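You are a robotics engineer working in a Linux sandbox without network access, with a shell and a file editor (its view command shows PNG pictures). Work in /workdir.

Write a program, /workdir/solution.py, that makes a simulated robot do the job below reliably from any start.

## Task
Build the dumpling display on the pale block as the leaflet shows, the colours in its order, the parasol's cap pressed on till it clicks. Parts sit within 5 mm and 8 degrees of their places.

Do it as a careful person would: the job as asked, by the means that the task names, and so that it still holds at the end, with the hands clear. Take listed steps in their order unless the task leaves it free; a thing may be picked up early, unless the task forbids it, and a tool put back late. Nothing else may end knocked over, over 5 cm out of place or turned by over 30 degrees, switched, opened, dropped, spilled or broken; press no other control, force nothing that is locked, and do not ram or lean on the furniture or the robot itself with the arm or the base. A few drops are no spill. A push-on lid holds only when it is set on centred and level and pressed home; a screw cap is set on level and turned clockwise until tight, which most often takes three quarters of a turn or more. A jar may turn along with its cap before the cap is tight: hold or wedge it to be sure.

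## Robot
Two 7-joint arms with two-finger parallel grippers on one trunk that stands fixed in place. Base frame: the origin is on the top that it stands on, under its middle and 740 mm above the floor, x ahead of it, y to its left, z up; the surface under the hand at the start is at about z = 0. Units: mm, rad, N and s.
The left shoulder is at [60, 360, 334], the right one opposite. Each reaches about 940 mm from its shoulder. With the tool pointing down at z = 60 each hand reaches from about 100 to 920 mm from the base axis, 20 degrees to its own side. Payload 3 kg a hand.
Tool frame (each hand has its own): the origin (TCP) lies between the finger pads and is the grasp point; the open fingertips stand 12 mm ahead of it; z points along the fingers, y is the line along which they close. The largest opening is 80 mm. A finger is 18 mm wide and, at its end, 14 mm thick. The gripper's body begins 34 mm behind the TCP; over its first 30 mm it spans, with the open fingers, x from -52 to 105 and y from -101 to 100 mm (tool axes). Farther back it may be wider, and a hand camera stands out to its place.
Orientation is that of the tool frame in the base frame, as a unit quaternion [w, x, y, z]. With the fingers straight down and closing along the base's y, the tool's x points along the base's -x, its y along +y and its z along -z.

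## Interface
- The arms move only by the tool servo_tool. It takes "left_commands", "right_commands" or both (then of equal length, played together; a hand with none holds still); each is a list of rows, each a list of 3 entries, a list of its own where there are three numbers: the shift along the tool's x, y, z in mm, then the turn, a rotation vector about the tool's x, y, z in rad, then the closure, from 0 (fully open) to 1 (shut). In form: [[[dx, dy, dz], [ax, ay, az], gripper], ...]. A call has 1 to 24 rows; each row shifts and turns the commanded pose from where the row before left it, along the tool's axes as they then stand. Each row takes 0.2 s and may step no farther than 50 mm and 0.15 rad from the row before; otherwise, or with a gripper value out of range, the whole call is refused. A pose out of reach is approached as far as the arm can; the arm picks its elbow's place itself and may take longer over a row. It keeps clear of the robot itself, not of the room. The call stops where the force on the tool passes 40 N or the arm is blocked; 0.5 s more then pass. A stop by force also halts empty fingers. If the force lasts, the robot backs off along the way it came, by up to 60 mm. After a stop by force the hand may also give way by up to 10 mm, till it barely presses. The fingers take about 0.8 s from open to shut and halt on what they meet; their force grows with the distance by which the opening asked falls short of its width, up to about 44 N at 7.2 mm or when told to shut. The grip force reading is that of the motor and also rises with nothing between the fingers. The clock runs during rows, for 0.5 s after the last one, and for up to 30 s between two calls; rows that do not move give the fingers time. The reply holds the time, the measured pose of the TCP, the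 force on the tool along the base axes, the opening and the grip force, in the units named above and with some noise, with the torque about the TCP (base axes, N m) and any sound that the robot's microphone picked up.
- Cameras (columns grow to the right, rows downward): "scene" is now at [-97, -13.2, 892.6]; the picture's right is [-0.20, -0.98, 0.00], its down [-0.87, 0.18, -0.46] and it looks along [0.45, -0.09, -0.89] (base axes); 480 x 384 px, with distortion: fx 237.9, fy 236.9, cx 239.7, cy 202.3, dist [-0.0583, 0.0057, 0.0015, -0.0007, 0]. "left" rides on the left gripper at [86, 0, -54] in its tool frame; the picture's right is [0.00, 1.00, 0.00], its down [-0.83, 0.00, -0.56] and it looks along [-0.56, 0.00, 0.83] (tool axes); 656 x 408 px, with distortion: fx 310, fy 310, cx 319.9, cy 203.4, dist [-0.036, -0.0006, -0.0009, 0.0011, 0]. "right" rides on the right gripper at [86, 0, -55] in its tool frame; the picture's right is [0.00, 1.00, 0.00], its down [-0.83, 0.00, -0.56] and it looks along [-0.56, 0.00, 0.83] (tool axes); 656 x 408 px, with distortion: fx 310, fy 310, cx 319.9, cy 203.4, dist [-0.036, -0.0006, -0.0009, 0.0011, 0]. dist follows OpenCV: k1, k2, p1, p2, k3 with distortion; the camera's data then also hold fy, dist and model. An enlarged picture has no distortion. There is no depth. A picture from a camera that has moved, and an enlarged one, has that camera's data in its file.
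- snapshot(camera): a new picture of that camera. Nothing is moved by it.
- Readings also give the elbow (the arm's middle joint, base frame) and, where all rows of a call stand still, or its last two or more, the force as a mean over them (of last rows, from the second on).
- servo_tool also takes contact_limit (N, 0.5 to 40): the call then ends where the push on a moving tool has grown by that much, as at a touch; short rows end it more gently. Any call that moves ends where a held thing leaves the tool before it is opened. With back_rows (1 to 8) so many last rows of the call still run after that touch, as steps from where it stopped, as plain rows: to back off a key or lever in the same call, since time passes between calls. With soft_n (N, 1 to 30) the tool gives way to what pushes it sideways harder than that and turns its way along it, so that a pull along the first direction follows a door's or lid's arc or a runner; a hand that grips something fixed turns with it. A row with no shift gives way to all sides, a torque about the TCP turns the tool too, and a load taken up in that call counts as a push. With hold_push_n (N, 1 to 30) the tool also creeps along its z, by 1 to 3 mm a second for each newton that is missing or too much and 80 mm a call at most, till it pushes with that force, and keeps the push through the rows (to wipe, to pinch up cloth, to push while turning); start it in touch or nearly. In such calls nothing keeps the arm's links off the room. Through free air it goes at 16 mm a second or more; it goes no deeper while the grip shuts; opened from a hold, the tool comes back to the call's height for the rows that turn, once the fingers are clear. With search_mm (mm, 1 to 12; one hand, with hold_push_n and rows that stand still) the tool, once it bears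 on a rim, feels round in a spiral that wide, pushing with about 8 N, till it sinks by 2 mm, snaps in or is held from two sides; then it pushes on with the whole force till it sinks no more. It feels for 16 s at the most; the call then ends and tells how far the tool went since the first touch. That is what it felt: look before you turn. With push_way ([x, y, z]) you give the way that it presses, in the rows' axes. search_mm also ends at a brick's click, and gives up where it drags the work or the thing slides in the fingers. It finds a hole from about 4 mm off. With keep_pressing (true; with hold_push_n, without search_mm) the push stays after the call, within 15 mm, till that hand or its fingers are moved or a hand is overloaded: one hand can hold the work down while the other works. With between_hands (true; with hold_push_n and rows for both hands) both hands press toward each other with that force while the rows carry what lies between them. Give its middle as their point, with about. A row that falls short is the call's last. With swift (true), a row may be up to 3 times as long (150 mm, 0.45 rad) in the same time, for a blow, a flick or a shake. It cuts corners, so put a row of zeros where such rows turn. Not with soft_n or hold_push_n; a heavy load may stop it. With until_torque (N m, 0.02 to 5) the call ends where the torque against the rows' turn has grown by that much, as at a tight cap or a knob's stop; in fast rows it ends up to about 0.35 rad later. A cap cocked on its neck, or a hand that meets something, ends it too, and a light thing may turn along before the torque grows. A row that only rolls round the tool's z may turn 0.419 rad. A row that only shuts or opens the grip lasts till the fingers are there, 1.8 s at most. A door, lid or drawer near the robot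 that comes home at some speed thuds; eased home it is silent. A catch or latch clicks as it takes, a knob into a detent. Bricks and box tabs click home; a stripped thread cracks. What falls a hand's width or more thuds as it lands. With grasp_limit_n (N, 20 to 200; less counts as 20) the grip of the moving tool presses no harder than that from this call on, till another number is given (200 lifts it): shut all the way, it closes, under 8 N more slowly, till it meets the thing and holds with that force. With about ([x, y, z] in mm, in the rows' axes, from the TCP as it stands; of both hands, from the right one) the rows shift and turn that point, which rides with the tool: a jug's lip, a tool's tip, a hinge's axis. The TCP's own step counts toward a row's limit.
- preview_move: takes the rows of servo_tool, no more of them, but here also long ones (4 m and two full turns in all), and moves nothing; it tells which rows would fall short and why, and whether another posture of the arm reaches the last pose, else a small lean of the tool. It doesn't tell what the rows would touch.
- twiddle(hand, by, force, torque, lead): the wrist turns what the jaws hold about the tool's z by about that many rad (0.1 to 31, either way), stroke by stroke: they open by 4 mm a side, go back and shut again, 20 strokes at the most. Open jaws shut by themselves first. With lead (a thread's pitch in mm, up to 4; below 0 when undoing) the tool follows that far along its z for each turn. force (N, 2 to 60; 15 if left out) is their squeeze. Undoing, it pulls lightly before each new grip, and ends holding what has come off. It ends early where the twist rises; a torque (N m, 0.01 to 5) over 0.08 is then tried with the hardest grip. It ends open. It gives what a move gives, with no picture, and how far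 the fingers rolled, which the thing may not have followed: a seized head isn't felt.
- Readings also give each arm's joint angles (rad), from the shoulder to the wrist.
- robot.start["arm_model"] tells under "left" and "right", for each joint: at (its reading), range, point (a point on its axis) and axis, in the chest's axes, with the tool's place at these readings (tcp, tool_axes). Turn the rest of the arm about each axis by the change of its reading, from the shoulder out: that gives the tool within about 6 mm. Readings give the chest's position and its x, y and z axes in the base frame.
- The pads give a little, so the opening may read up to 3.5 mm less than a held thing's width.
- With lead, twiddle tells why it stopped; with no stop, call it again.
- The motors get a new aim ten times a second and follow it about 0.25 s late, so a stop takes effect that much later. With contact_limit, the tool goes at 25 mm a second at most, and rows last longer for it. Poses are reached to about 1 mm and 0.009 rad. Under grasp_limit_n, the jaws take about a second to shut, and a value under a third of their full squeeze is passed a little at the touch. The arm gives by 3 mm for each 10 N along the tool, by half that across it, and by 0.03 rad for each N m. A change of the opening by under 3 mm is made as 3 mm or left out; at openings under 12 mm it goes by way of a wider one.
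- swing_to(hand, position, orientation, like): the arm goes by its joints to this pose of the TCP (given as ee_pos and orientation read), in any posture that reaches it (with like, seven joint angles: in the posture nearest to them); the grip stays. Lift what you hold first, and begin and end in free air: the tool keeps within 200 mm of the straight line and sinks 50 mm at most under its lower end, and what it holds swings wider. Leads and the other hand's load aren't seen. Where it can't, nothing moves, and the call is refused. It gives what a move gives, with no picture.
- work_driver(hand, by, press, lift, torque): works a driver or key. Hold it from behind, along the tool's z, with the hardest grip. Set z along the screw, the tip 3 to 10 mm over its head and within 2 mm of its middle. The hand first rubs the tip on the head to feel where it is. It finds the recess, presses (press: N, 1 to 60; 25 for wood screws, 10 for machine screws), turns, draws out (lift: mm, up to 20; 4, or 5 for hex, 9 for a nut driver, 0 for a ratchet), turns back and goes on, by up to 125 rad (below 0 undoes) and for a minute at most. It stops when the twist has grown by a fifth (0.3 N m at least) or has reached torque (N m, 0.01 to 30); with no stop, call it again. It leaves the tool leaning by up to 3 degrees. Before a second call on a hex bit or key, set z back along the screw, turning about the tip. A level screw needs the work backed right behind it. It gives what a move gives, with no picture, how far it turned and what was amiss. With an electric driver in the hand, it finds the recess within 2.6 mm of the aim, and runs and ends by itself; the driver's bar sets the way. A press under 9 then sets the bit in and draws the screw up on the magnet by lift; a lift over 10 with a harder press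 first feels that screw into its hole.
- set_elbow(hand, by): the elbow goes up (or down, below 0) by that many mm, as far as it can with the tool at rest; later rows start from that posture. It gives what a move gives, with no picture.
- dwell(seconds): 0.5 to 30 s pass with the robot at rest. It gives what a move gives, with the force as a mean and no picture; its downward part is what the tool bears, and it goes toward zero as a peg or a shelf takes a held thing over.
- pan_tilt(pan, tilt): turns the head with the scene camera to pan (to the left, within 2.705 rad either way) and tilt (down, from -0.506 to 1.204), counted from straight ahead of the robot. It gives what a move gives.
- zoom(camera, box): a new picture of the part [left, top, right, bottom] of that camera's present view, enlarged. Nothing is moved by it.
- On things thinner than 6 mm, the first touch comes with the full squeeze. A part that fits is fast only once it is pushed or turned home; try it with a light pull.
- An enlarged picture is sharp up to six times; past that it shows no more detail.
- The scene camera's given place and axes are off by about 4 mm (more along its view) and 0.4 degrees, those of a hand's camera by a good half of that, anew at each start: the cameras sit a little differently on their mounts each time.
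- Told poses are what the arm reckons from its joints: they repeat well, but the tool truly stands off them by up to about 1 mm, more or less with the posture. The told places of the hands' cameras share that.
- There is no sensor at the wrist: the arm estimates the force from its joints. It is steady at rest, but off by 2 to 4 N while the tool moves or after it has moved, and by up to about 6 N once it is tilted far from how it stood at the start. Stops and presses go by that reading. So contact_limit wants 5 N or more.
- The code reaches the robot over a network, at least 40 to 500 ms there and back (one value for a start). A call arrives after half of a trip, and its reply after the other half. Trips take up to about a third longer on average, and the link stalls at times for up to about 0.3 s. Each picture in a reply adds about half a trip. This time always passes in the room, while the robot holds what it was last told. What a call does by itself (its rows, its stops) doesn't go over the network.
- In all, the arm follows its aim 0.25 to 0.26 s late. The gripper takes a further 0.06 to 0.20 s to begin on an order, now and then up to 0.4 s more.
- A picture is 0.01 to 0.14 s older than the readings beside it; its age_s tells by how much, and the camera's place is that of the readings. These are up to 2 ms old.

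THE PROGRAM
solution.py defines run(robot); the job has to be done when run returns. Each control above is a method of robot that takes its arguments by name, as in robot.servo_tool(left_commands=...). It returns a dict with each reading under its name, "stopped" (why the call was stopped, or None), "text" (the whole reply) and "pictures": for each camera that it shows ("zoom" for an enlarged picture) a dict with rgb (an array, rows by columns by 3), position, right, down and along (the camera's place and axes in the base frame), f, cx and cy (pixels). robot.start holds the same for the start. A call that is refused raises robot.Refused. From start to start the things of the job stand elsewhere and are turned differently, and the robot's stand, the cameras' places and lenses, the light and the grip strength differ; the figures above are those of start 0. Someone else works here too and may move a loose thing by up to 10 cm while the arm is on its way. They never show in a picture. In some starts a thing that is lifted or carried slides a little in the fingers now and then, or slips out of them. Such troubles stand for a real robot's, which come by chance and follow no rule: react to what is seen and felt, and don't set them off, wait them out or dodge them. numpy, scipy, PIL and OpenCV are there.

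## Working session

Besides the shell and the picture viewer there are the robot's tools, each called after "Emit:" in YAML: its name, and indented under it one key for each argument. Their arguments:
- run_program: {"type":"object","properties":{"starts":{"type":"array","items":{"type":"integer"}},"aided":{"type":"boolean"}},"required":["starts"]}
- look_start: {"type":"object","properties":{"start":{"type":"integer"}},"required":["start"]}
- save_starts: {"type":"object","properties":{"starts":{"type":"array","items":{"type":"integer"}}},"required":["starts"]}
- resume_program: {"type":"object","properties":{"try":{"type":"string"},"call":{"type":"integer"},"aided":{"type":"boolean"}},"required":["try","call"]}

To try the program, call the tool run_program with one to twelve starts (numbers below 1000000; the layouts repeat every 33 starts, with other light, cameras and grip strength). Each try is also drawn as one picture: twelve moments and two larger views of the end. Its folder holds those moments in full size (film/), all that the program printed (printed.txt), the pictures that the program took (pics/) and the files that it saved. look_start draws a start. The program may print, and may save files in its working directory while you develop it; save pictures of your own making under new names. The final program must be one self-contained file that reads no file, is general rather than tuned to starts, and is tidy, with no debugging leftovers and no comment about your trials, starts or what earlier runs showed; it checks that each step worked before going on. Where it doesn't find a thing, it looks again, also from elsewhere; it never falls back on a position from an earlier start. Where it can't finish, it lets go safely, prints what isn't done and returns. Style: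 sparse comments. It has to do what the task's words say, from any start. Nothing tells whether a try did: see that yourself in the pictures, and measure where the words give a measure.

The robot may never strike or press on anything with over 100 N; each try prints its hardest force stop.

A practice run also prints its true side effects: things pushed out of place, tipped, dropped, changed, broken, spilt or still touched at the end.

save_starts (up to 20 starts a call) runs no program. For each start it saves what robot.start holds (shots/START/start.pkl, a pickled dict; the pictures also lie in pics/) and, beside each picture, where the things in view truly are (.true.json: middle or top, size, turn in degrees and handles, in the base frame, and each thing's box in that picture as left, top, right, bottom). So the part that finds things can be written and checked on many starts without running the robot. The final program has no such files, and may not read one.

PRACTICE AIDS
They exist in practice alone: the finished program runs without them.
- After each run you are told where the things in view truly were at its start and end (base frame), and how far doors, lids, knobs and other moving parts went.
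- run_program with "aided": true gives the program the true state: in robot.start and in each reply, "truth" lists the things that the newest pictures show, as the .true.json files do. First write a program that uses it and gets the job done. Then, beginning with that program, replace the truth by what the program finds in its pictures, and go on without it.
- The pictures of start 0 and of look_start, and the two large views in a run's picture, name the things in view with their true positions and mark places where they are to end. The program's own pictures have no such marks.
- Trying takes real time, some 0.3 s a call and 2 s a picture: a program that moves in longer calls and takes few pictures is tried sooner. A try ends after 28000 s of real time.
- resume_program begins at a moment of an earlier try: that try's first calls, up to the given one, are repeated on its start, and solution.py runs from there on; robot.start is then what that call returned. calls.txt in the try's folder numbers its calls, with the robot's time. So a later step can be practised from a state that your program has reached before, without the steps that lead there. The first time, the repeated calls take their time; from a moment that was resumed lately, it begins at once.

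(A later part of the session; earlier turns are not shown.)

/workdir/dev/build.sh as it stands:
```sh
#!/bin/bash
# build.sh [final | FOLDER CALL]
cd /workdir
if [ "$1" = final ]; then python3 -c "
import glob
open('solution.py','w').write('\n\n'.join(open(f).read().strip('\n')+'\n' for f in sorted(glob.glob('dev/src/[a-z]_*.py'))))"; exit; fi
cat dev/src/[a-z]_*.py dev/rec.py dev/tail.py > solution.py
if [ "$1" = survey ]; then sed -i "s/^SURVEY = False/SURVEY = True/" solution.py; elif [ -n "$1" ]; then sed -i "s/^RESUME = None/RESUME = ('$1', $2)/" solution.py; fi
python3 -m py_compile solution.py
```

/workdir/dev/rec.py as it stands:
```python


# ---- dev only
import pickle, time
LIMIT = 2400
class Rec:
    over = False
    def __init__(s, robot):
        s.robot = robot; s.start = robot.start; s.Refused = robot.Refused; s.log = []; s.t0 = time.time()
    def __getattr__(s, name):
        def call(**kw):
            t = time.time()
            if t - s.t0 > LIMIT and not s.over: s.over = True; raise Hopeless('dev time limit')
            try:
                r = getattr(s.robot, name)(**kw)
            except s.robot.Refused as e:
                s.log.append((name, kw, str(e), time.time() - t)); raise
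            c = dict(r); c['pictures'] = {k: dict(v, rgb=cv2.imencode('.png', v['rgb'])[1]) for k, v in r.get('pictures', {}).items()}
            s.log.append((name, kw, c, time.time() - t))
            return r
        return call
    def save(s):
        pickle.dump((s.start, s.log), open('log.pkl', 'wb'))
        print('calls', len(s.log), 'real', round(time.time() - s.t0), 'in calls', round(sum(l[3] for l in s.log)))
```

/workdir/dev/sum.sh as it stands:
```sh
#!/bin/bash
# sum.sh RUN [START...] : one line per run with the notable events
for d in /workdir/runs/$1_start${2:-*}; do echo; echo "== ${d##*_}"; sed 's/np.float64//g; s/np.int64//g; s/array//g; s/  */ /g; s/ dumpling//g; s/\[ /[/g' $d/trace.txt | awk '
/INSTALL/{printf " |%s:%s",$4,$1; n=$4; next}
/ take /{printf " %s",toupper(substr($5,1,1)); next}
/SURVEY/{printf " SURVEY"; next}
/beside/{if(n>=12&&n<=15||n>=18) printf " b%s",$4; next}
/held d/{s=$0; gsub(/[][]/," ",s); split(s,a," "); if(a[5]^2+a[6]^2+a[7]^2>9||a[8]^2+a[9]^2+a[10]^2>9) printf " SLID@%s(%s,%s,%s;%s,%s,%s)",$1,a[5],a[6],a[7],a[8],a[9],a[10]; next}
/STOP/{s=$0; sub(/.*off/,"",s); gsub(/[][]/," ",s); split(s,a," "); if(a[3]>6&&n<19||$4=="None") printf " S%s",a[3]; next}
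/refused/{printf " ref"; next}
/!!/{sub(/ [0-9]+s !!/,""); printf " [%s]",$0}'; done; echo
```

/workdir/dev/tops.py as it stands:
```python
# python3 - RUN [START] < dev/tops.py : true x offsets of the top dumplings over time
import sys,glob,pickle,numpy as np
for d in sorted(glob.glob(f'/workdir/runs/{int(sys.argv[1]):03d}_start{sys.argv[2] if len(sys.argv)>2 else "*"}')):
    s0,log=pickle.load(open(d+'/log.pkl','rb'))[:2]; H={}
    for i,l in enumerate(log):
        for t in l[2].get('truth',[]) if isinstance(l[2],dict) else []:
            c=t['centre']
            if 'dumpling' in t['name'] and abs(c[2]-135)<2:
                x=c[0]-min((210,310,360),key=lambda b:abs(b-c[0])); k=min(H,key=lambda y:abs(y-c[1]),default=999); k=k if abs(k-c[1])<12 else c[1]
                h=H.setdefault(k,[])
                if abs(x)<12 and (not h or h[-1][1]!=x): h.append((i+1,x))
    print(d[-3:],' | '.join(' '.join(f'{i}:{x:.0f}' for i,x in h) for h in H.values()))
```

```bash
cd /workdir; cat dev/src/f_find.py; cat dev/tail.py | head -120
```

```text
# ---------------------------------------------------------------- finding things

TABLE = (70, 720), (-700, 620)


def table_grid(step, area=TABLE):
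    return np.stack(np.meshgrid(*[np.arange(*span, step) for span in area], [0], indexing="ij"), -1)[:, :, 0]


def covers(shape, T, places, margin=0):
    return (np.abs(apply(inv(T), places)) < shape.corners[0].max(0) + margin)[:, :2].all(1)


def peaks(merits, places, apart, count):
    """Indices of the places with the best merits, no two of them near each other."""
    merits, best = merits.copy(), []
    while len(best) < count and len(merits) and merits.max() > 0:
        best.append(merits.argmax())
        merits[norm(places - places[best[-1]], axis=1) < apart] = 0
    return best


def border_of(face):
    return face[:, None] + (np.roll(face, -1, 0) - face)[:, None] * np.linspace(.1, .9, 6)[:, None]


def contrasts(views, mix, face, places, yaws, gap):
    """For each place and yaw, how much a flat face stands out from its surroundings in a mix of the colours."""
    sides = np.roll(face, -1, 0) - face
    inward = unit(np.cross(np.cross(sides[0], sides[1]), sides))[:, None]
    probes = border_of(face) + np.multiply.outer([gap, -gap], inward)
    merits = np.zeros((len(places), len(yaws)))
    for view in views:
        layers = np.dstack([cv2.GaussianBlur(view.logs @ np.float32(mix), (0, 0), gap / 8), view.open_parts()])
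        for merit, yaw in zip(merits.T, yaws):
            inner, outer = view.sample(layers, view.project(places[:, None, None] + apply(spin(Z, yaw), probes)[:, None]))
            contrast = (np.tanh(2.5 * (inner - outer)[..., 0]) * (inner * outer)[..., 1]).mean(2)
            merit += contrast.mean(1) + .5 * contrast.min(1)
    return merits


FIXTURE_LOOKS = {
    "block": ((0, 1, 0), rectangle(360, 96, DECK), np.arange(-102, -77, 6)),
    "leaflet": ((-1, 0, 1.6), PAGE, np.arange(-18, 19, 6)),
    "tray": ((-1.5, 0, 1.2), rectangle(198, 262, 10), np.arange(-130, -49, 8)),
    "rack": ((-2, 0, 1), rectangle(186, 118, DECK * .6), np.arange(-138, -41, 8))}


def find_fixture(views, name, figure, others):
    """Where a fixture stands in wide views, clear of the others (shape, pose); None if it does not show."""
    mix, face, yaws = FIXTURE_LOOKS[name]
    places = table_grid(14).reshape(-1, 3)
    for shape, T in others:
        places = places[~covers(shape, T, places, 40)]
    merits = contrasts(views, mix, face, places, yaws, 12)
    fits = []
    for i in peaks(merits.max(1) - max(.4, .6 * merits.max()), places, 60, 4):
        nearby = places[i] + table_grid(3, [(-15, 16)] * 2).reshape(-1, 3)
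        fine_yaws = yaws[merits[i].argmax()] + np.arange(-6, 7, 1.5)
        fine = contrasts(views, mix, face, nearby, fine_yaws, 6)
        j, k = np.unravel_index(fine.argmax(), fine.shape)
        guess = pose(nearby[j]) @ spin(Z, fine_yaws[k])
        for view in views[1:]:
            shown = view.sample(view.open_parts(), view.project(apply(guess, border_of(face)))).mean()
            T, support = locate({view: ()}, figure, guess, (12, 12, 0, 0, 0, .06), floor=FIXTURES[name].length - 3)
            fits.append(((support - .3) * fine.max() * shown, T))
    score, T = max(fits, key=lambda fit: fit[0], default=(0, None))
    return T if score > .04 else None


def find_wall(views, way, distances, spans, behind):
    """How far off a wall stands in this direction, from the dark line at its foot."""
    strip = np.multiply.outer(distances, way)[:, None] + np.multiply.outer(spans, np.abs(np.cross(way, Z)))
    dips = []
    for view in views:
        shade, free = np.moveaxis(view.sample(np.dstack([view.logs[..., 1], view.open_parts(behind)]),
                                              view.project(strip)), 2, 0)
        dips.append((np.minimum(shade[:-8], shade[8:]) - shade[4:-4]) * free[:-8] * free[8:])
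    depth = np.clip(dips, -.1, .3).sum((0, 2))
    return distances[4 + depth.argmax()]


def tints(logs):
    return logs @ np.float32([[1, 0, 0], [-1, -1, 1], [0, 1, 0]])


def table_tint(view):
    return np.median(view.sample(tints(view.logs), view.project(table_grid(10, ((150, 520), (-480, 480))))), (0, 1))


TINT_SPREAD = np.float32([.17, .25, .4])
HUES = {  # a dumpling's tint from close by, in light or shade, and how much it varies
    "green": ((-.46, -.56, .15), (.08, .14, .6)), "brown": ((.31, .03, -.5), (.08, .08, .6)),
    "white": ((-.17, .19, .2), (.08, .1, .6)), "yellow": ((-.05, -.9, .35), (.1, .3, .6)),
    "pink": ((.25, .37, -.15), (.12, .09, .6))}


def tint_gap(view, logs, tint):
    return norm((tints(logs) - view.arm.table_tint - np.float32(tint)) / TINT_SPREAD, axis=-1)


def core(shape, points):
    return points * [.55, .55, .8] + Z * shape.length * .1


def colour_of(view, shape, T):
    line = Outline(view, shape, T, view.open_parts())
    points = core(shape, line.points[line.outer]) if line.outer.any() else [Z * shape.length / 2]
    return np.median(view.sample(view.logs, view.project(apply(T, points))), 0)


def strangeness(view, kind, T):
    """By how much a dumpling at this pose is more like one of another colour than like its own kind."""
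    tint = tints(colour_of(view, DUMPLING, T)) - view.arm.table_tint
    gaps = {DUMPLINGS[colour]: norm((tint - usual) / spread) for colour, (usual, spread) in HUES.items()}
    return gaps[kind] - min(gaps.values())


def has_tint(view, kind, T):
    return (tint_gap(view, colour_of(view, kind.shape, T), kind.tint) < 3.4
            and not (kind.shape is DUMPLING and strangeness(view, kind, T)))


def changed(view, before, places):
    """Those of the places that look different than they did in an earlier view."""
    now = view.sample(view.image, view.project(places))
    low, high = (before.sample(spread(before.image, np.ones((3, 3))), before.project(places))
                 for spread in (cv2.erode, cv2.dilate))
    now *= np.median((low + high + 2) / (2 * now + 2), 0)
    return places[np.maximum(now - high, low - now).max(1) > 6]


def likeness(view, kind, close):
    """How much each pixel is like a part. A thin one takes on the tint around it, but shows as a light or dark line."""
    if kind not in (STICKS, POLES):
        return np.exp(-.5 * tint_gap(view, view.logs, kind.tint) ** 2)
    hat = cv2.MORPH_TOPHAT if kind is STICKS and not close else cv2.MORPH_BLACKHAT
    return np.tanh(7 * cv2.morphologyEx(view.logs.mean(2), hat, np.ones((25, 25) if close else (9, 9))))


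def scan(view, kind, places, behind, close=False):
    """Likely spots of a loose part in a view from above: for each its merit, and poses with the likeliest first."""
    like = likeness(view, kind, close) * view.open_parts(behind, 0)
    rests = [*kind.rests, *kind.odd_rests]
    middle = apply(rests[0], Z * kind.shape.length / 2)
    places = places[view.sample(cv2.dilate(like, np.ones((9, 9))), view.project(places + middle)) > .25]
    merits = np.zeros((len(places), len(rests)), np.float32)
    for k, rest in enumerate(rests):
        line = Outline(view, kind.shape, pose(view.eye * [1, 1, 0]) @ rest, np.ones_like(like))
        some = np.flatnonzero(line.outer)[::max(1, line.outer.sum() // 20)]
        rim, inside = apply(rest, line.points[some]), apply(rest, core(kind.shape, line.points[some]))
        for batch in np.array_split(np.arange(len(places)), len(places) // 4000 + 1):
            edged = view.edginess(view.project(places[batch, None] + rim), line.normals[some], 2 * close).mean(1) ** 2
            batch, edged = batch[edged > .015], edged[edged > .015]
            merits[batch, k] = edged * view.sample(like, view.project(places[batch, None] + inside)).mean(1)
    spots = []
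    for i in peaks(merits.max(1) - .015, places, max(22, kind.shape.length / 3), 8):
        around = norm(places - places[i], axis=1) < 10
        local = merits[around] * np.where(np.arange(len(rests)) < len(kind.rests), 2, 1)
        likely = [k for k in np.argsort(-local.max(0)) if local[:, k].max() > local.max() / 6]
        spots.append((merits[i].max(), [(pose(places[around][local[:, k].argmax()]) @ rests[k], k >= len(kind.rests))
                                        for k in likely]))
    return spots

RESUME = None
SURVEY = False
STOP = 99
LOST = []
import os
DROPS, SEED = {}, 0
np.set_printoptions(precision=1, suppress=True, linewidth=200)
def six(T): return np.r_[spot(T), np.degrees(rotvec_of(T))]
_run = run
def run(robot):
    r = Rec(robot); out = open('trace.txt', 'w'); states = {}; fits = []
    base0 = 0
    if RESUME:
        folder, base0 = RESUME
        s0 = pickle.load(open(f'/workdir/runs/{folder}/log.pkl', 'rb'))[0]
        r.start = dict(s0, **{k: v for k, v in robot.start.items() if k != 'pictures'})
    def now():
        for l in r.log[::-1]:
            if isinstance(l[2], dict) and 't' in l[2]: return l[2]['t']
        return 0
    def say(*a): print(len(r.log) + base0, f'{now():.0f}s', *a, file=out, flush=True)
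    def wrap(cls, name, before=None, after=None):
        f = getattr(cls, name)
        def g(*a, **k):
            c = before(*a, **k) if before else None
            try: v = f(*a, **k)
            except Trouble as e:
                say('  !!', name, e); raise
            if after: after(c, v, *a, **k)
            return v
        setattr(cls, name, g)
    def fit_after(c, v, j, view, thing, *a, **k):
        fits.append((len(r.log) + base0, thing.name, c, v[0], v[1]))
        if not quiet: say('   fit', thing.name, f'{v[1]:.2f}', 'd', spot(v[0]) - spot(c), np.degrees(rotvec_of(v[0] @ inv(c))))
    quiet = []
    wrap(Job, 'fit', lambda j, v, t, *a, **k: t.pose, fit_after)
    wrap(Job, 'find_loose', lambda *a: quiet.append(1), lambda c, v, j, vs, ps: (quiet.clear(), [say('  found', p.name, None if p.seat is None else (spot(p.pose), p.pose[:3, 2])) for p in ps]))
    wrap(Job, 'find_fixtures', None, lambda c, v, j, vs: say(' fixtures', *[f'{t.name} {None if t.seat is None else six(t.pose)[[0, 1, 5]]}' for t in j.fixtures], j.walls))
    def held_after(c, v, j, a):
        fits.append((len(r.log) + base0, a.held.name, a.pose @ c, a.pose @ a.in_hand, -1))
        say('   held', 'd', spot(a.in_hand) - spot(c), np.degrees(rotvec_of(a.in_hand @ inv(c))))
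    wrap(Job, 'refit_held', lambda j, a: a.in_hand, held_after)
    def save_state(j, *a):
        T = j.fixtures + j.parts
        states[len(r.log) + base0] = dict(things=[(None if t.base is None else T.index(t.base), t.seat, getattr(t, 'done', 0)) for t in T],
            arms=[(a.mount, a.table_tint, a.parked, a.closure) for a in j.arms], walls=j.walls, room=j.room)
    wrap(Job, 'install', lambda j, p: (save_state(j), say('INSTALL', j.parts.index(p), p.name)))
    wrap(Job, 'look_ahead', save_state)
    wrap(Job, 'grip', lambda j, a, p, g: say(' take', p.name, a.side, six(g.tool), 'at', spot(p.pose)), lambda c, v, j, a, p, g: say(' took w', a.width, 'inhand', six(a.in_hand)))
    wrap(Job, 'give', lambda j, a, b, s: say(' give', a.held.name, b and b.name))
    wrap(Job, 'confirm', None, lambda c, v, j, a, p: say('   beside', round(norm(v), 1), v, 'base', None if p.base is None else (inv(j.block.pose) @ p.base.pose)[:2, 2] * 57.3))
    wrap(Job, 'draw_out', None, lambda c, v, j, a, T: say('   drawn', r.log[-1][2][a.side + '_contact_force']))
    wrap(Job, 'survey', lambda j, n: say('SURVEY', len(n)))
    wrap(Job, 'get_bearings', None, lambda c, v, j: say('mounts', *[a.mount * [1, 1, 1, 57, 57, 57] for a in j.arms], 'block', six(j.block.pose)))
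    wrap(Arm, 'settle', None, lambda c, v, a, g, p, w: say('   settled', apply(a.pose, p) - apply(g, p)))
    def slide_after(c, v, a, *g, **k):
        if 'contact_limit' in k or v: say('   slide', k.get('contact_limit'), 'STOP' if v else '', 'off', spot(a.pose) - spot(g[-1]), 'F', r.log[-1][2][a.side + '_contact_force'], 'w', a.width, r.log[-1][2].get('heard', ''))
    wrap(Arm, 'slide', None, slide_after)
    wrap(Arm, 'swing', None, lambda c, v, a, q, *g: v or say('   refused', a.side, np.round(q * 10), spot(a.tcp(q))))
    if RESUME:
        _install = Job.install; Job.install = lambda j, p: p.done or _install(j, p)
        def get_bearings(j):
            s = pickle.load(open(f'/workdir/runs/{folder}/states.pkl', 'rb'))[0][base0]; T = j.fixtures + j.parts
            for t, (b, seat, done) in zip(T, s['things']): t.base, t.seat, t.done = None if b is None else T[b], seat, done
            for a, x in zip(j.arms, s['arms']): a.mount, a.table_tint, a.parked, a.closure = x
            j.walls, j.room = s['walls'], s['room']
            for i in LOST: j.parts[i].base = j.parts[i].seat = None; j.parts[i].failed = [(j.arms[1], j.parts[i].kind.grasps[0])]
            old = pickle.load(open(f'/workdir/runs/{folder}/log.pkl', 'rb'))[1]
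            k = int([l for l in open(f'/workdir/runs/{folder}/trace.txt') if 'SURVEY' in l][0].split()[0])
            k += [l[1].get('camera') for l in old[k:]].index('scene'); j.first_views = {}
            for i, a in enumerate(j.arms):
                here = r.start; a.read([l[2] for l in old[:k] if isinstance(l[2], dict) and 'left_ee_pos' in l[2]][-1])
                p = old[k + 1 + i][2]['pictures'][a.side]; j.first_views[a] = View(dict(p, rgb=cv2.imdecode(p['rgb'], 1)), a); a.read(here)
        Job.get_bearings = get_bearings
    start = int(os.getcwd().split('start')[-1].split('_')[0])
    if start in DROPS:
        drops, skips = map(list, DROPS[start]); rng = np.random.default_rng(start + SEED); _give = Job.give; _inst = Job.install
        def give(j, arm, base, seat):
            p = arm.held
            if j.parts.index(p) in drops and base is p.home[0]:
                drops.remove(j.parts.index(p)); s = rng.uniform(.15, .8); d = (spot(p.place) - spot(arm.pose @ arm.in_hand)) * [1, 1, 0]
                top = j.giving(p, *p.home, inv(arm.in_hand))[0, -1, 2, 3]
                for extra in (0, 40, 80, 120):
                    try: j.go(arm, (pose(d * s + Z * ((top - arm.pose[2, 3]) * s + extra)) @ arm.pose)[None, None], arm.grasp.opening); break
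                    except Trouble: pass
                say('  !! DROP at', spot(arm.pose)); step = arm.pose[:3, :3].T @ (unit(d) * 12 + Z * 4)
                arm.servo([(step, np.zeros(3), 1 - (arm.grasp.width + 6) / 80)] * 3); arm.servo([(np.zeros(3), np.zeros(3), 1.)])
            _give(j, arm, base, seat)
        def inst(j, p):
            if j.parts.index(p) in skips or p.home[0] in j.parts and not p.home[0].done: return
            try: _inst(j, p)
            except Hopeless as e:
                say('  !! HOPELESS', e)
                if r.over: raise
        Job.give, Job.install = give, inst
    _inst2 = Job.install
    def inst2(j, p):
        if j.parts.index(p) > STOP: raise Hopeless('stop')
        _inst2(j, p)
    Job.install = inst2
    if SURVEY:
        def halt(j):
            save_state(j); raise Hopeless('survey only')
        Job.look_ahead = halt
    try: _run(r)
    finally:
        for k, l in enumerate(r.log):
            if isinstance(l[2], dict) and 'heard' in l[2]: print('heard', k + 1 + base0, l[2]['heard'])
        r.save(); pickle.dump((states, fits), open('states.pkl', 'wb')); print('robot time', round(now()))
```

```bash
cd /workdir; grep -n LIMIT dev/rec.py; sed -i 's/^LIMIT = 2400/LIMIT = 3400/' dev/rec.py; dev/build.sh; grep -n "^LIMIT\|^DROPS\|^RESUME\|^STOP" solution.py
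```

```text
5:LIMIT = 2400
13:            if t - s.t0 > LIMIT and not s.over: s.over = True; raise Hopeless('dev time limit')
1836:LIMIT = 3400
1857:RESUME = None
1859:STOP = 99
1862:DROPS, SEED = {}, 0
```

Emit:
run_program:
  starts: [199,200,202,204,205,206,207,208]

```text
start 199: the program ran to its end; ended at 826 s after 486 calls; force stops 0; side effects: none; picture: runs/053_start199/film.png
truly, at the start (base frame, mm): bamboo stick middle [373.0, -215.0, 85.0], turned -89.0 degrees; bamboo stick middle [373.0, -260.0, 85.0], turned -89.0 degrees; green dumpling middle [365.0, 336.0, 18.0], turned -92.0 degrees; white dumpling middle [491.0, 393.0, 18.0], turned -92.0 degrees; pink dumpling middle [308.0, 462.0, 18.0], turned -92.0 degrees; brown dumpling middle [427.0, 333.0, 18.0], turned -92.0 degrees; yellow dumpling middle [370.0, 460.0, 18.0], turned -92.0 degrees; green dumpling middle [432.0, 457.0, 18.0], turned -92.0 degrees; green dumpling middle [305.0, 400.0, 18.0], turned -92.0 degrees; white dumpling middle [429.0, 395.0, 18.0], turned -92.0 degrees; pink dumpling middle [489.0, 331.0, 18.0], turned -92.0 degrees; brown dumpling middle [303.0, 338.0, 18.0], turned -92.0 degrees; yellow dumpling middle [494.0, 455.0, 18.0], turned -92.0 degrees; green dumpling middle [367.0, 398.0, 18.0], turned -92.0 degrees; blue sign middle [437.0, -189.0, 63.0], turned -89.0 degrees; parasol pole middle [438.0, -281.0, 102.0], turned -89.0 degrees
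truly, at the end (base frame, mm): bamboo stick middle [360.0, 143.0, 85.0], turned -90.0 degrees; bamboo stick middle [360.0, 88.0, 85.0], turned -90.0 degrees; bamboo stick middle [360.0, 33.0, 85.0], turned 90.0 degrees; bamboo stick middle [360.0, -22.0, 85.0], turned -90.0 degrees; green dumpling middle [360.0, 33.0, 81.0], turned 162.0 degrees; white dumpling middle [359.0, 143.0, 108.0], turned -136.0 degrees; pink dumpling middle [360.0, 33.0, 135.0], turned 148.0 degrees; brown dumpling middle [360.0, 88.0, 81.0], turned -165.0 degrees; yellow dumpling middle [360.0, -22.0, 108.0], turned 163.0 degrees; green dumpling middle [361.0, 88.0, 135.0], turned -152.0 degrees; green dumpling middle [360.0, 143.0, 81.0], turned -78.0 degrees; white dumpling middle [360.0, 32.0, 108.0], turned -153.0 degrees; pink dumpling middle [360.0, 143.0, 135.0], turned -138.0 degrees; brown dumpling middle [360.0, -22.0, 81.0], turned -79.0 degrees; yellow dumpling middle [359.0, 88.0, 108.0], turned -168.0 degrees; green dumpling middle [361.0, -23.0, 135.0], turned -137.0 degrees
heard 431 snap
calls 486 real 1774 in calls 1531
robot time 818

start 200: the program ran to its end; ended at 728 s after 459 calls; force stops 0; side effects: none; picture: runs/053_start200/film.png
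truly, at the start (base frame, mm): bamboo stick middle [425.0, -355.0, 85.0], turned -92.0 degrees; bamboo stick middle [424.0, -400.0, 85.0], turned -92.0 degrees; bamboo stick middle [422.0, -445.0, 85.0], turned -92.0 degrees; bamboo stick middle [420.0, -490.0, 85.0], turned -92.0 degrees; green dumpling middle [265.0, 195.0, 18.0], turned -105.0 degrees; white dumpling middle [401.0, 222.0, 18.0], turned -105.0 degrees; pink dumpling middle [238.0, 331.0, 18.0], turned -105.0 degrees; brown dumpling middle [325.0, 178.0, 18.0], turned -105.0 degrees; yellow dumpling middle [298.0, 314.0, 18.0], turned -105.0 degrees; green dumpling middle [358.0, 298.0, 18.0], turned -105.0 degrees; green dumpling middle [222.0, 271.0, 18.0], turned -105.0 degrees; white dumpling middle [341.0, 238.0, 18.0], turned -105.0 degrees; pink dumpling middle [385.0, 162.0, 18.0], turned -105.0 degrees; brown dumpling middle [205.0, 211.0, 18.0], turned -105.0 degrees; yellow dumpling middle [417.0, 282.0, 18.0], turned -105.0 degrees; green dumpling middle [281.0, 254.0, 18.0], turned -105.0 degrees
truly, at the end (base frame, mm): bamboo stick middle [360.0, -7.0, 85.0], turned -90.0 degrees; bamboo stick middle [361.0, -62.0, 85.0], turned -90.0 degrees; bamboo stick middle [359.0, -117.0, 85.0], turned -90.0 degrees; bamboo stick middle [360.0, -172.0, 85.0], turned -90.0 degrees; green dumpling middle [362.0, -62.0, 135.0], turned -90.0 degrees; white dumpling middle [361.0, -7.0, 108.0], turned 179.0 degrees; pink dumpling middle [357.0, -117.0, 135.0], turned 135.0 degrees; brown dumpling middle [361.0, -61.0, 81.0], turned -91.0 degrees; yellow dumpling middle [359.0, -172.0, 108.0], turned 165.0 degrees; green dumpling middle [361.0, -172.0, 135.0], turned 149.0 degrees; green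 dumpling middle [359.0, -117.0, 81.0], turned -136.0 degrees; white dumpling middle [359.0, -117.0, 108.0], turned -151.0 degrees; pink dumpling middle [359.0, -7.0, 135.0], turned -16.0 degrees; brown dumpling middle [359.0, -172.0, 81.0], turned -61.0 degrees; yellow dumpling middle [361.0, -62.0, 108.0], turned -14.0 degrees; green dumpling middle [360.0, -7.0, 81.0], turned -148.0 degrees
heard 444 snap
calls 459 real 1493 in calls 1254
robot time 720

start 202: the program ran to its end; ended at 838 s after 474 calls; force stops 0; side effects: none; picture: runs/053_start202/film.png
truly, at the start (base frame, mm): bamboo stick middle [406.0, -267.0, 85.0], turned -89.0 degrees; bamboo stick middle [406.0, -312.0, 85.0], turned -89.0 degrees; bamboo stick middle [407.0, -357.0, 85.0], turned -89.0 degrees; bamboo stick middle [408.0, -402.0, 85.0], turned -89.0 degrees; green dumpling middle [323.0, 276.0, 18.0], turned -67.0 degrees; white dumpling middle [414.0, 382.0, 18.0], turned -67.0 degrees; pink dumpling middle [218.0, 367.0, 18.0], turned -67.0 degrees; brown dumpling middle [381.0, 300.0, 18.0], turned -67.0 degrees; yellow dumpling middle [276.0, 391.0, 18.0], turned -67.0 degrees; green dumpling middle [333.0, 415.0, 18.0], turned -67.0 degrees; green dumpling middle [242.0, 310.0, 18.0], turned -67.0 degrees; white dumpling middle [357.0, 358.0, 18.0], turned -67.0 degrees; pink dumpling middle [438.0, 324.0, 18.0], turned -67.0 degrees; brown dumpling middle [266.0, 253.0, 18.0], turned -67.0 degrees; yellow dumpling middle [390.0, 439.0, 18.0], turned -67.0 degrees; green dumpling middle [300.0, 334.0, 18.0], turned -67.0 degrees
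truly, at the end (base frame, mm): bamboo stick middle [361.0, 93.0, 85.0], turned -90.0 degrees; bamboo stick middle [362.0, 38.0, 85.0], turned -90.0 degrees; bamboo stick middle [359.0, -17.0, 85.0], turned -90.0 degrees; bamboo stick middle [360.0, -72.0, 85.0], turned -90.0 degrees; green dumpling middle [358.0, -17.0, 81.0], turned 170.0 degrees; white dumpling middle [358.0, -17.0, 108.0], turned 158.0 degrees; pink dumpling middle [358.0, -17.0, 135.0], turned -82.0 degrees; brown dumpling middle [362.0, 38.0, 81.0], turned -82.0 degrees; yellow dumpling middle [363.0, 39.0, 108.0], turned -35.0 degrees; green dumpling middle [363.0, 39.0, 135.0], turned -52.0 degrees; green dumpling middle [360.0, -71.0, 135.0], turned -114.0 degrees; white dumpling middle [361.0, 94.0, 108.0], turned -112.0 degrees; pink dumpling middle [362.0, 94.0, 135.0], turned -22.0 degrees; brown dumpling middle [360.0, -71.0, 81.0], turned -95.0 degrees; yellow dumpling middle [360.0, -72.0, 108.0], turned -81.0 degrees; green dumpling middle [361.0, 93.0, 81.0], turned -82.0 degrees
yellow dumpling: the yellow dumpling is not where it was
heard 445 snap
calls 474 real 1738 in calls 1485
robot time 834

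start 204: the program ran to its end; ended at 763 s after 460 calls; force stops 0; side effects: none; picture: runs/053_start204/film.png
truly, at the start (base frame, mm): bamboo stick middle [320.0, -332.0, 85.0], turned -59.0 degrees; bamboo stick middle [343.0, -371.0, 85.0], turned -59.0 degrees; bamboo stick middle [366.0, -410.0, 85.0], turned -59.0 degrees; bamboo stick middle [389.0, -448.0, 85.0], turned -59.0 degrees; green dumpling middle [261.0, 249.0, 18.0], turned -103.0 degrees; white dumpling middle [395.0, 282.0, 18.0], turned -103.0 degrees; pink dumpling middle [228.0, 384.0, 18.0], turned -103.0 degrees; brown dumpling middle [321.0, 235.0, 18.0], turned -103.0 degrees; yellow dumpling middle [288.0, 370.0, 18.0], turned -103.0 degrees; green dumpling middle [349.0, 356.0, 18.0], turned -103.0 degrees; green dumpling middle [214.0, 323.0, 18.0], turned -103.0 degrees; white dumpling middle [335.0, 296.0, 18.0], turned -103.0 degrees; pink dumpling middle [381.0, 222.0, 18.0], turned -103.0 degrees; brown dumpling middle [200.0, 263.0, 18.0], turned -103.0 degrees; yellow dumpling middle [409.0, 343.0, 18.0], turned -103.0 degrees; green dumpling middle [274.0, 310.0, 18.0], turned -103.0 degrees
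truly, at the end (base frame, mm): bamboo stick middle [359.0, 43.0, 85.0], turned -90.0 degrees; bamboo stick middle [358.0, -12.0, 85.0], turned 90.0 degrees; bamboo stick middle [358.0, -122.0, 85.0], turned -90.0 degrees; green dumpling middle [357.0, -12.0, 135.0], turned -163.0 degrees; white dumpling middle [357.0, -67.0, 108.0], turned -148.0 degrees; pink dumpling middle [357.0, -68.0, 135.0], turned 47.0 degrees; brown dumpling middle [358.0, -11.0, 81.0], turned -90.0 degrees; yellow dumpling middle [358.0, -122.0, 108.0], turned 151.0 degrees; green dumpling middle [358.0, -67.0, 81.0], turned 170.0 degrees; green dumpling middle [358.0, -122.0, 135.0], turned 122.0 degrees; white dumpling middle [359.0, 43.0, 108.0], turned -147.0 degrees; pink dumpling middle [358.0, 43.0, 135.0], turned -118.0 degrees; brown dumpling middle [359.0, -121.0, 81.0], turned -102.0 degrees; yellow dumpling middle [358.0, -11.0, 108.0], turned -102.0 degrees; green dumpling middle [359.0, 43.0, 81.0], turned -161.0 degrees; blue sign middle [360.0, 100.0, 63.0], turned -90.0 degrees
heard 445 snap
calls 460 real 1635 in calls 1360
robot time 754

start 205: the program ran to its end; ended at 701 s after 431 calls; force stops 0; side effects: none; picture: runs/053_start205/film.png
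truly, at the start (base frame, mm): bamboo stick middle [367.0, -239.0, 85.0], turned -83.0 degrees; bamboo stick middle [373.0, -284.0, 85.0], turned -83.0 degrees; bamboo stick middle [378.0, -328.0, 85.0], turned -83.0 degrees; bamboo stick middle [383.0, -373.0, 85.0], turned -83.0 degrees; green dumpling middle [331.0, 330.0, 18.0], turned -82.0 degrees; white dumpling middle [445.0, 409.0, 18.0], turned -82.0 degrees; pink dumpling middle [252.0, 443.0, 18.0], turned -82.0 degrees; brown dumpling middle [392.0, 339.0, 18.0], turned -82.0 degrees; yellow dumpling middle [313.0, 452.0, 18.0], turned -82.0 degrees; green dumpling middle [374.0, 461.0, 18.0], turned -82.0 degrees; green dumpling middle [261.0, 382.0, 18.0], turned -82.0 degrees; white dumpling middle [383.0, 400.0, 18.0], turned -82.0 degrees; pink dumpling middle [454.0, 348.0, 18.0], turned -82.0 degrees; brown dumpling middle [270.0, 321.0, 18.0], turned -82.0 degrees; yellow dumpling middle [436.0, 470.0, 18.0], turned -82.0 degrees; green dumpling middle [322.0, 391.0, 18.0], turned -82.0 degrees
truly, at the end (base frame, mm): bamboo stick middle [360.0, 143.0, 85.0], turned -90.0 degrees; bamboo stick middle [362.0, 88.0, 85.0], turned -90.0 degrees; bamboo stick middle [360.0, 33.0, 85.0], turned -90.0 degrees; bamboo stick middle [362.0, -22.0, 85.0], turned -90.0 degrees; green dumpling middle [361.0, 34.0, 81.0], turned -80.0 degrees; white dumpling middle [360.0, 143.0, 108.0], turned -112.0 degrees; pink dumpling middle [361.0, 33.0, 135.0], turned 53.0 degrees; brown dumpling middle [362.0, 88.0, 81.0], turned -94.0 degrees; yellow dumpling middle [363.0, -21.0, 108.0], turned 143.0 degrees; green dumpling middle [360.0, 143.0, 81.0], turned 158.0 degrees; green dumpling middle [363.0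, 87.0, 135.0], turned -112.0 degrees; white dumpling middle [360.0, 33.0, 108.0], turned -143.0 degrees; pink dumpling middle [359.0, 143.0, 135.0], turned -96.0 degrees; brown dumpling middle [363.0, -21.0, 81.0], turned -95.0 degrees; yellow dumpling middle [363.0, 88.0, 108.0], turned -155.0 degrees; green dumpling middle [363.0, -22.0, 135.0], turned -126.0 degrees
heard 416 snap
calls 431 real 1453 in calls 1273
robot time 692

start 206: the program ran to its end; ended at 769 s after 499 calls; force stops 0; side effects: none; picture: runs/053_start206/film.png
truly, at the start (base frame, mm): bamboo stick middle [407.0, -362.0, 85.0], turned -93.0 degrees; bamboo stick middle [404.0, -407.0, 85.0], turned -93.0 degrees; bamboo stick middle [399.0, -496.0, 85.0], turned -93.0 degrees; green dumpling middle [296.0, 164.0, 18.0], turned -79.0 degrees; white dumpling middle [405.0, 249.0, 18.0], turned -79.0 degrees; pink dumpling middle [210.0, 273.0, 18.0], turned -79.0 degrees; brown dumpling middle [356.0, 176.0, 18.0], turned -79.0 degrees; yellow dumpling middle [271.0, 286.0, 18.0], turned -79.0 degrees; green dumpling middle [332.0, 298.0, 18.0], turned -79.0 degrees; green dumpling middle [222.0, 212.0, 18.0], turned -79.0 degrees; white dumpling middle [344.0, 237.0, 18.0], turned -79.0 degrees; pink dumpling middle [417.0, 189.0, 18.0], turned -79.0 degrees; brown dumpling middle [235.0, 152.0, 18.0], turned -79.0 degrees; yellow dumpling middle [392.0, 310.0, 18.0], turned -79.0 degrees; green dumpling middle [283.0, 225.0, 18.0], turned -79.0 degrees; blue sign middle [471.0, -386.0, 63.0], turned -93.0 degrees
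truly, at the end (base frame, mm): bamboo stick middle [361.0, -7.0, 85.0], turned -90.0 degrees; bamboo stick middle [360.0, -62.0, 85.0], turned -90.0 degrees; bamboo stick middle [360.0, -117.0, 85.0], turned -90.0 degrees; bamboo stick middle [358.0, -172.0, 85.0], turned -90.0 degrees; green dumpling middle [357.0, -172.0, 135.0], turned -79.0 degrees; white dumpling middle [360.0, -117.0, 108.0], turned -138.0 degrees; pink dumpling middle [360.0, -118.0, 135.0], turned -64.0 degrees; brown dumpling middle [358.0, -171.0, 81.0], turned -92.0 degrees; yellow dumpling middle [357.0, -172.0, 108.0], turned -63.0 degrees; green dumpling middle [359.0, -117.0, 81.0], turned -94.0 degrees; green dumpling middle [361.0, -8.0, 81.0], turned -93.0 degrees; white dumpling middle [361.0, -8.0, 108.0], turned -93.0 degrees; pink dumpling middle [363.0, -7.0, 135.0], turned -169.0 degrees; brown dumpling middle [360.0, -62.0, 81.0], turned -34.0 degrees; yellow dumpling middle [360.0, -62.0, 108.0], turned -109.0 degrees; green dumpling middle [359.0, -63.0, 135.0], turned -153.0 degrees
heard 484 snap
calls 499 real 1639 in calls 1400
robot time 761

start 207: the program ran to its end; ended at 856 s after 478 calls; force stops 0; side effects: none; picture: runs/053_start207/film.png
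truly, at the start (base frame, mm): bamboo stick middle [397.0, -334.0, 85.0], turned -62.0 degrees; bamboo stick middle [418.0, -373.0, 85.0], turned -62.0 degrees; bamboo stick middle [439.0, -413.0, 85.0], turned -62.0 degrees; bamboo stick middle [460.0, -453.0, 85.0], turned -62.0 degrees; green dumpling middle [400.0, 232.0, 18.0], turned -85.0 degrees; white dumpling middle [517.0, 305.0, 18.0], turned -85.0 degrees; pink dumpling middle [327.0, 350.0, 18.0], turned -85.0 degrees; brown dumpling middle [461.0, 238.0, 18.0], turned -85.0 degrees; yellow dumpling middle [388.0, 356.0, 18.0], turned -85.0 degrees; green dumpling middle [450.0, 361.0, 18.0], turned -85.0 degrees; green dumpling middle [332.0, 288.0, 18.0], turned -85.0 degrees; white dumpling middle [456.0, 300.0, 18.0], turned -85.0 degrees; pink dumpling middle [523.0, 243.0, 18.0], turned -85.0 degrees; brown dumpling middle [338.0, 227.0, 18.0], turned -85.0 degrees; yellow dumpling middle [512.0, 367.0, 18.0], turned -85.0 degrees; green dumpling middle [394.0, 294.0, 18.0], turned -85.0 degrees
truly, at the end (base frame, mm): bamboo stick middle [310.0, 43.0, 85.0], turned -90.0 degrees; bamboo stick middle [310.0, -12.0, 85.0], turned 90.0 degrees; bamboo stick middle [312.0, -67.0, 85.0], turned -90.0 degrees; bamboo stick middle [310.0, -122.0, 85.0], turned 90.0 degrees; green dumpling middle [309.0, -122.0, 135.0], turned -100.0 degrees; white dumpling middle [310.0, 43.0, 108.0], turned -145.0 degrees; pink dumpling middle [310.0, 43.0, 135.0], turned -40.0 degrees; brown dumpling middle [310.0, -12.0, 81.0], turned 170.0 degrees; yellow dumpling middle [311.0, -122.0, 108.0], turned 140.0 degrees; green dumpling middle [310.0, 43.0, 81.0], turned -162.0 degrees; green dumpling middle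 [309.0, -12.0, 135.0], turned -130.0 degrees; white dumpling middle [313.0, -66.0, 108.0], turned 170.0 degrees; pink dumpling middle [313.0, -67.0, 135.0], turned -159.0 degrees; brown dumpling middle [310.0, -122.0, 81.0], turned -116.0 degrees; yellow dumpling middle [310.0, -12.0, 108.0], turned -25.0 degrees; green dumpling middle [313.0, -67.0, 81.0], turned -100.0 degrees
cap: no room for the right hand
heard 463 snap
calls 478 real 1711 in calls 1459
robot time 845

start 208: the program ran to its end; ended at 846 s after 491 calls; force stops 0; side effects: none; picture: runs/053_start208/film.png
truly, at the start (base frame, mm): bamboo stick middle [348.0, -430.0, 85.0], turned -87.0 degrees; bamboo stick middle [350.0, -475.0, 85.0], turned -87.0 degrees; green dumpling middle [377.0, 195.0, 18.0], turned -91.0 degrees; white dumpling middle [502.0, 255.0, 18.0], turned -91.0 degrees; pink dumpling middle [316.0, 319.0, 18.0], turned -91.0 degrees; brown dumpling middle [439.0, 194.0, 18.0], turned -91.0 degrees; yellow dumpling middle [378.0, 319.0, 18.0], turned -91.0 degrees; green dumpling middle [440.0, 318.0, 18.0], turned -91.0 degrees; green dumpling middle [316.0, 257.0, 18.0], turned -91.0 degrees; white dumpling middle [440.0, 256.0, 18.0], turned -91.0 degrees; pink dumpling middle [501.0, 193.0, 18.0], turned -91.0 degrees; brown dumpling middle [315.0, 195.0, 18.0], turned -91.0 degrees; yellow dumpling middle [502.0, 317.0, 18.0], turned -91.0 degrees; green dumpling middle [378.0, 257.0, 18.0], turned -91.0 degrees; blue sign middle [409.0, -357.0, 63.0], turned -87.0 degrees; parasol pole middle [414.0, -449.0, 102.0], turned -87.0 degrees
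truly, at the end (base frame, mm): bamboo stick middle [359.0, -7.0, 85.0], turned -90.0 degrees; bamboo stick middle [361.0, -117.0, 85.0], turned -90.0 degrees; bamboo stick middle [360.0, -172.0, 85.0], turned -90.0 degrees; green dumpling middle [359.0, -172.0, 135.0], turned -91.0 degrees; white dumpling middle [358.0, -7.0, 108.0], turned -154.0 degrees; pink dumpling middle [358.0, -7.0, 135.0], turned -121.0 degrees; brown dumpling middle [361.0, -62.0, 81.0], turned -124.0 degrees; yellow dumpling middle [361.0, -62.0, 108.0], turned -92.0 degrees; green dumpling middle [361.0, -117.0, 81.0], turned -140.0 degrees; green dumpling middle [359.0, -6.0, 81.0], turned -137.0 degrees; white dumpling middle [361.0, -118.0, 108.0], turned -166.0 degrees; pink dumpling middle [362.0, -117.0, 135.0], turned -150.0 degrees; brown dumpling middle [359.0, -172.0, 81.0], turned -178.0 degrees; yellow dumpling middle [360.0, -172.0, 108.0], turned -92.0 degrees; green dumpling middle [360.0, -62.0, 135.0], turned -136.0 degrees; blue sign middle [360.0, 50.0, 63.0], turned -90.0 degrees
green dumpling: no room for the left hand
cap: the fingers did not get the cap
cap: the right arm was stopped on its way
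heard 451 thud
heard 476 snap
calls 491 real 1731 in calls 1435
robot time 836
```

```bash
cd /workdir; dev/sum.sh 053; python3 - 053 < dev/tops.py; tail -60 runs/053_start208/trace.txt | cut -c1-200
```

```text
== start199
 SURVEY |0:46 R |1:65 R |2:83 R |3:101 R |4:120 L |5:137 L |6:153 L |7:171 L |8:187 L |9:203 L |10:219 L |11:235 L |12:253 L b2.4 |13:271 L b1.5 |14:289 L b3.3 L b1.0 |15:317 L b0.9 |16:335 R |17:354 R |18:374 R b0.5 R ref b201.3 |19:415 R b1.9 b4.4 b4.4 |12:438 b5.3 L b3.1 L b4.3 L b3.8 L b3.1 b0.7 b0.8 b0.3 b2.8 b0.7 b0.6 b0.8 b1.5
== start200
 SURVEY |0:46 R |1:64 R |2:84 R |3:104 R |4:124 R |5:141 L |6:158 R |7:175 L |8:191 L |9:207 L |10:223 L |11:241 L |12:257 L b0.9 |13:275 L b2.5 |14:292 R b2.5 |15:311 L b3.1 L b3.3 L b0.9 |16:348 R S14.1 S14.4 |17:392 R |18:413 R b6.6 |19:430 R b1.3 b0.9 b0.8 b2.2 b2.4 b3.3 b3.0 b1.0 b0.6 b1.4 b1.3
== start202
 SURVEY |0:44 R |1:64 R |2:83 R |3:103 R |4:122 R |5:139 L |6:156 L |7:172 L |8:188 L |9:203 L |10:219 L |11:235 L [238 grip the yellow is not where it was] SURVEY L |12:267 L b2.5 |13:285 L b3.0 L b2.9 |14:312 R b2.7 |15:332 L b1.4 |16:350 L |17:371 R |18:392 R b0.3 R b227.1 |19:427 R b0.9 b2.5 b2.3 b2.9 b2.6 b4.5 b5.9 |14:456 b3.1 R b2.9 b0.7 b1.0 b1.1 b1.0
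== start204
 SURVEY |0:46 R |1:65 R |2:85 R S22.2 S22.8 |3:124 R |4:145 R |5:162 L |6:179 L |7:195 R |8:212 L |9:228 L |10:244 L |11:260 L |12:275 L b1.8 |13:293 R b2.9 |14:315 L b3.0 L b2.4 |15:342 L b2.2 |16:360 L |17:382 R |18:404 R ref b6.2 |19:428 R b0.7 b3.0 b2.0 b3.9 b2.8 b3.8 b5.3 b3.0 b1.8 b0.6 b0.8
== start205
 SURVEY |0:44 R |1:62 R |2:79 R |3:98 R |4:117 L |5:134 L |6:150 L |7:167 L |8:183 L |9:200 L |10:216 L |11:232 L |12:248 L b0.6 |13:266 R b3.4 R b3.7 R b2.5 |14:304 L b0.6 |15:322 L b1.0 |16:341 R |17:361 R |18:381 R b6.2 |19:399 L b0.9 b0.9 b0.5 b2.9 b3.1 b1.2 b2.5 b3.2 b3.5 b0.8 b0.9
== start206
 SURVEY |0:45 R |1:63 R |2:79 R |3:98 R |4:118 R |5:136 L |6:153 L |7:168 L |8:184 L |9:200 L |10:216 L |11:232 L |12:248 L b2.1 |13:266 R b1.1 |14:286 L b3.1 L b3.1 L b1.3 |15:322 L b3.4 L b1.6 |16:349 R S14.2 S13.9 S14.6 S15.1 S14.7 |17:414 R R |18:452 R b0.2 |19:470 R b1.1 b2.2 b2.7 b1.5 b0.6 b0.2 b0.8 b3.0 b2.5 b1.1 b1.2
== start207
 SURVEY |0:45 R |1:65 R |2:85 R |3:105 R |4:126 L |5:147 L |6:164 L |7:182 L |8:200 L |9:218 L |10:236 L |11:254 L |12:272 R b1.5 |13:293 L b1.0 |14:313 L b3.5 L b2.4 |15:343 L b0.7 |16:365 R S14.1 S14.2 |17:404 R |18:425 R b0.6 |19:444 R [445 grip no room for the right hand] R b1.5 b1.0 b1.2 b1.0 b1.6 b2.9 b3.0 b0.7 b0.5 b1.1 b1.5
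== start208
 SURVEY |0:45 R |1:67 R |2:85 R |3:106 R |4:124 L |5:141 L |6:157 L |7:173 L |8:189 L |9:207 L |10:223 L |11:241 L |12:260 L b2.1 |13:279 L [282 grip no room for the left hand] L b0.7 b2.8 b3.7 b0.7 b1.5 |14:304 L SLID@316(0.2,1.2,1.2;-4.7,0.6,-0.1) b1.1 |15:329 L b0.5 |16:349 R S13.7 |17:386 R |18:406 R b1.6 |19:426 R [436 grip the fingers did not get the cap] SURVEY R [452 swing the right arm was stopped on its way] [452 give the right arm was stopped on its way] [452 give the cap slipped out] SURVEY R b0.7 b2.2 b3.6 b0.2 b1.7 b3.6 b1.6 b1.9 b3.9 b0.7 b0.9
199 
200 
202 
204 
205 
206 
207 
208 
458 793s    fit block 0.93 d [ 8.1 -0.6  0. ] [ 0.   0.  -0.1]
458 793s  fixtures block [361.8 -96.4 -89.9] leaflet [601.1 -98.2  -4.9] tray [413.6 254.8 -90.3] rack [ 384.4 -404.6  -87.7] (np.float64(763.9822069884503), np.int64(696))
459 793s   found cap (array([ 569. , -420.9,    0. ]), array([0., 0., 1.]))
460 805s  take cap right [   0.     0.    15.9   -0.  -165.    -0. ] at [ 569.  -420.9    0. ]
464 810s    fit cap 0.77 d [ 4.4 -1.5  0.1] [0. 0. 0.]
464 810s    fit cap 0.32 d [2.5 0.1 0. ] [0.  0.  1.8]
464 810s    fit cap 0.77 d [ 4.4 -1.5  0.1] [0. 0. 0.]
465 815s    slide 9  off [ 0.2  0.5 -0.3] F [-0.6, -0.8, 0.9] w 27.9 
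466 816s  took w 15.0 inhand [ -4.2   0.   15.   -0.1 165.1  -0.1]
467 817s  give cap pole
470 821s    held d [ 1.4  0.6 -0.3] [ 0.  -0.3 -0.2]
472 823s    fit block 0.90 d [-1.3  0.9  0. ] [ 0.   0.  -0.1]
472 823s    fit pole 0.53 d [ 0.9 -0.5  0.1] [ 0.1 -1.4 -0.3]
475 828s    settled [-0.2 -0.1  0.4]
476 830s    slide 8 STOP off [0.2 0.5 3.3] F [-0.6, -1.7, 0.4] w 15.0 snap
477 831s    slide 8  off [-0.1 -0.3  0.8] F [-1.3, -1.8, 0.8] w 15.0 
481 836s    fit block 0.86 d [ 4.9 -1.3  0. ] [ 0.   0.  -0.2]
481 836s    fit pole 0.65 d [-0.3 -0.4  0.1] [-0.  -0.1 -0.6]
481 836s    fit cap 0.92 d [0.1 0.  0.2] [-0.  -0.3 -0. ]
481 836s    beside 0.7 [-0.6 -0.2  0. ] base [ 0.1 -0.2]
482 836s    fit block 0.57 d [-9.  -2.4  0.1] [ 0.   0.  -0.1]
482 836s    fit stick 0.82 d [-0.2 -0.2  0. ] [0.1 0.8 0.8]
482 836s    fit pink dumpling 0.88 d [-0.2 -0.2 -0.2] [-0.   0.3 -0. ]
482 836s    beside 2.2 [-2.2  0.  -0. ] base [-0.1 -1.1]
483 836s    fit block 0.80 d [9.9 2.3 0.1] [0.  0.  0.2]
483 836s    fit stick 0.82 d [0.6 0.5 0. ] [-0.1 -0.9  0. ]
483 836s    fit pink dumpling 0.89 d [-0.   0.  -0.1] [-0.5  0.2 -0. ]
483 836s    beside 3.6 [-3.5  0.8 -0. ] base [-0.3 -1.8]
484 836s    fit block 0.55 d [-9.8 -2.2  0.1] [ 0.  0. -0.]
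484 836s    fit stick 0.69 d [1.8 0.  0. ] [ 0.2 -0.1 -0. ]
484 836s    fit green dumpling 0.88 d [ 0.2  0.1 -0.1] [0.4 0.3 0. ]
484 836s    beside 0.2 [-0.1 -0.1 -0. ] base [ 0.  -0.2]
485 836s    fit block 0.77 d [9.7 2.2 0.1] [ 0.  0. -0.]
485 836s    fit stick 0.71 d [2.3 1.3 0. ] [ 0.2 -1.5 -0.1]
485 836s    fit green dumpling 0.89 d [ 0.3  0.1 -0.1] [-0.5  0.2 -0. ]
485 836s    beside 1.7 [-1.5  0.8 -0. ] base [-0.3 -0.9]
486 836s    fit block 0.56 d [-9.9 -4.9  0.1] [0.  0.  0.1]
486 836s    fit stick 0.74 d [-0.8  0.7 -0. ] [-0.6  1.1  0. ]
486 836s    fit pink dumpling 0.85 d [-0.   0.3 -0.1] [ 0.9  0.  -0. ]
486 836s    beside 3.6 [ 3.  2. -0.] base [-1.   1.5]
487 836s    fit block 0.82 d [9.9 5.  0. ] [ 0.   0.  -0.1]
487 836s    fit stick 0.70 d [-0.5 -0.7  0. ] [ 0.3 -0.5 -0. ]
487 836s    fit pink dumpling 0.87 d [-0.1 -0.1 -0.2] [-0.4 -0.1  0. ]
487 836s    beside 1.6 [ 1.5  0.7 -0. ] base [-0.4  0.8]
488 836s    fit block 0.74 d [-9.8 -4.9  0.1] [0.  0.  0.1]
488 836s    fit stick 0.74 d [ 0.6  0.  -0. ] [-0.7 -0.4  0. ]
488 836s    fit green dumpling 0.91 d [-0.   0.3  0. ] [0.8 0.2 0. ]
488 836s    beside 1.9 [-0.5  1.8  0. ] base [-0.9 -0.3]
489 836s    fit block 0.79 d [9.9 2.2 0. ] [ 0.   0.  -0.2]
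489 836s    fit stick 0.75 d [0.7 1.4 0. ] [-0.1 -0.9 -0.1]
489 836s    fit green dumpling 0.88 d [ 0.   0.3 -0.1] [0.4 0.1 0. ]
489 836s    beside 3.9 [-1.9  3.4 -0. ] base [-1.6 -1. ]
490 836s    fit block 0.73 d [-9.9 -2.1  0.1] [0.  0.  0.1]
490 836s    fit pole 0.42 d [0. 0. 0.] [ 0.  0. -0.]
490 836s    fit cap 0.42 d [0. 0. 0.] [-0.  0.  0.]
490 836s    beside 0.7 [-0.7 -0.3 -0. ] base [ 0.1 -0.2]
491 836s    fit block 0.79 d [9.9 4.6 0. ] [ 0.   0.  -0.1]
491 836s    fit pole 0.65 d [-0.3 -0.3  0.1] [-0.1  0.  -0.5]
491 836s    fit cap 0.92 d [0.1 0.1 0.2] [ 0.1 -0.2  0. ]
491 836s    beside 0.9 [-0.8 -0.1  0. ] base [ 0.1 -0.3]
```

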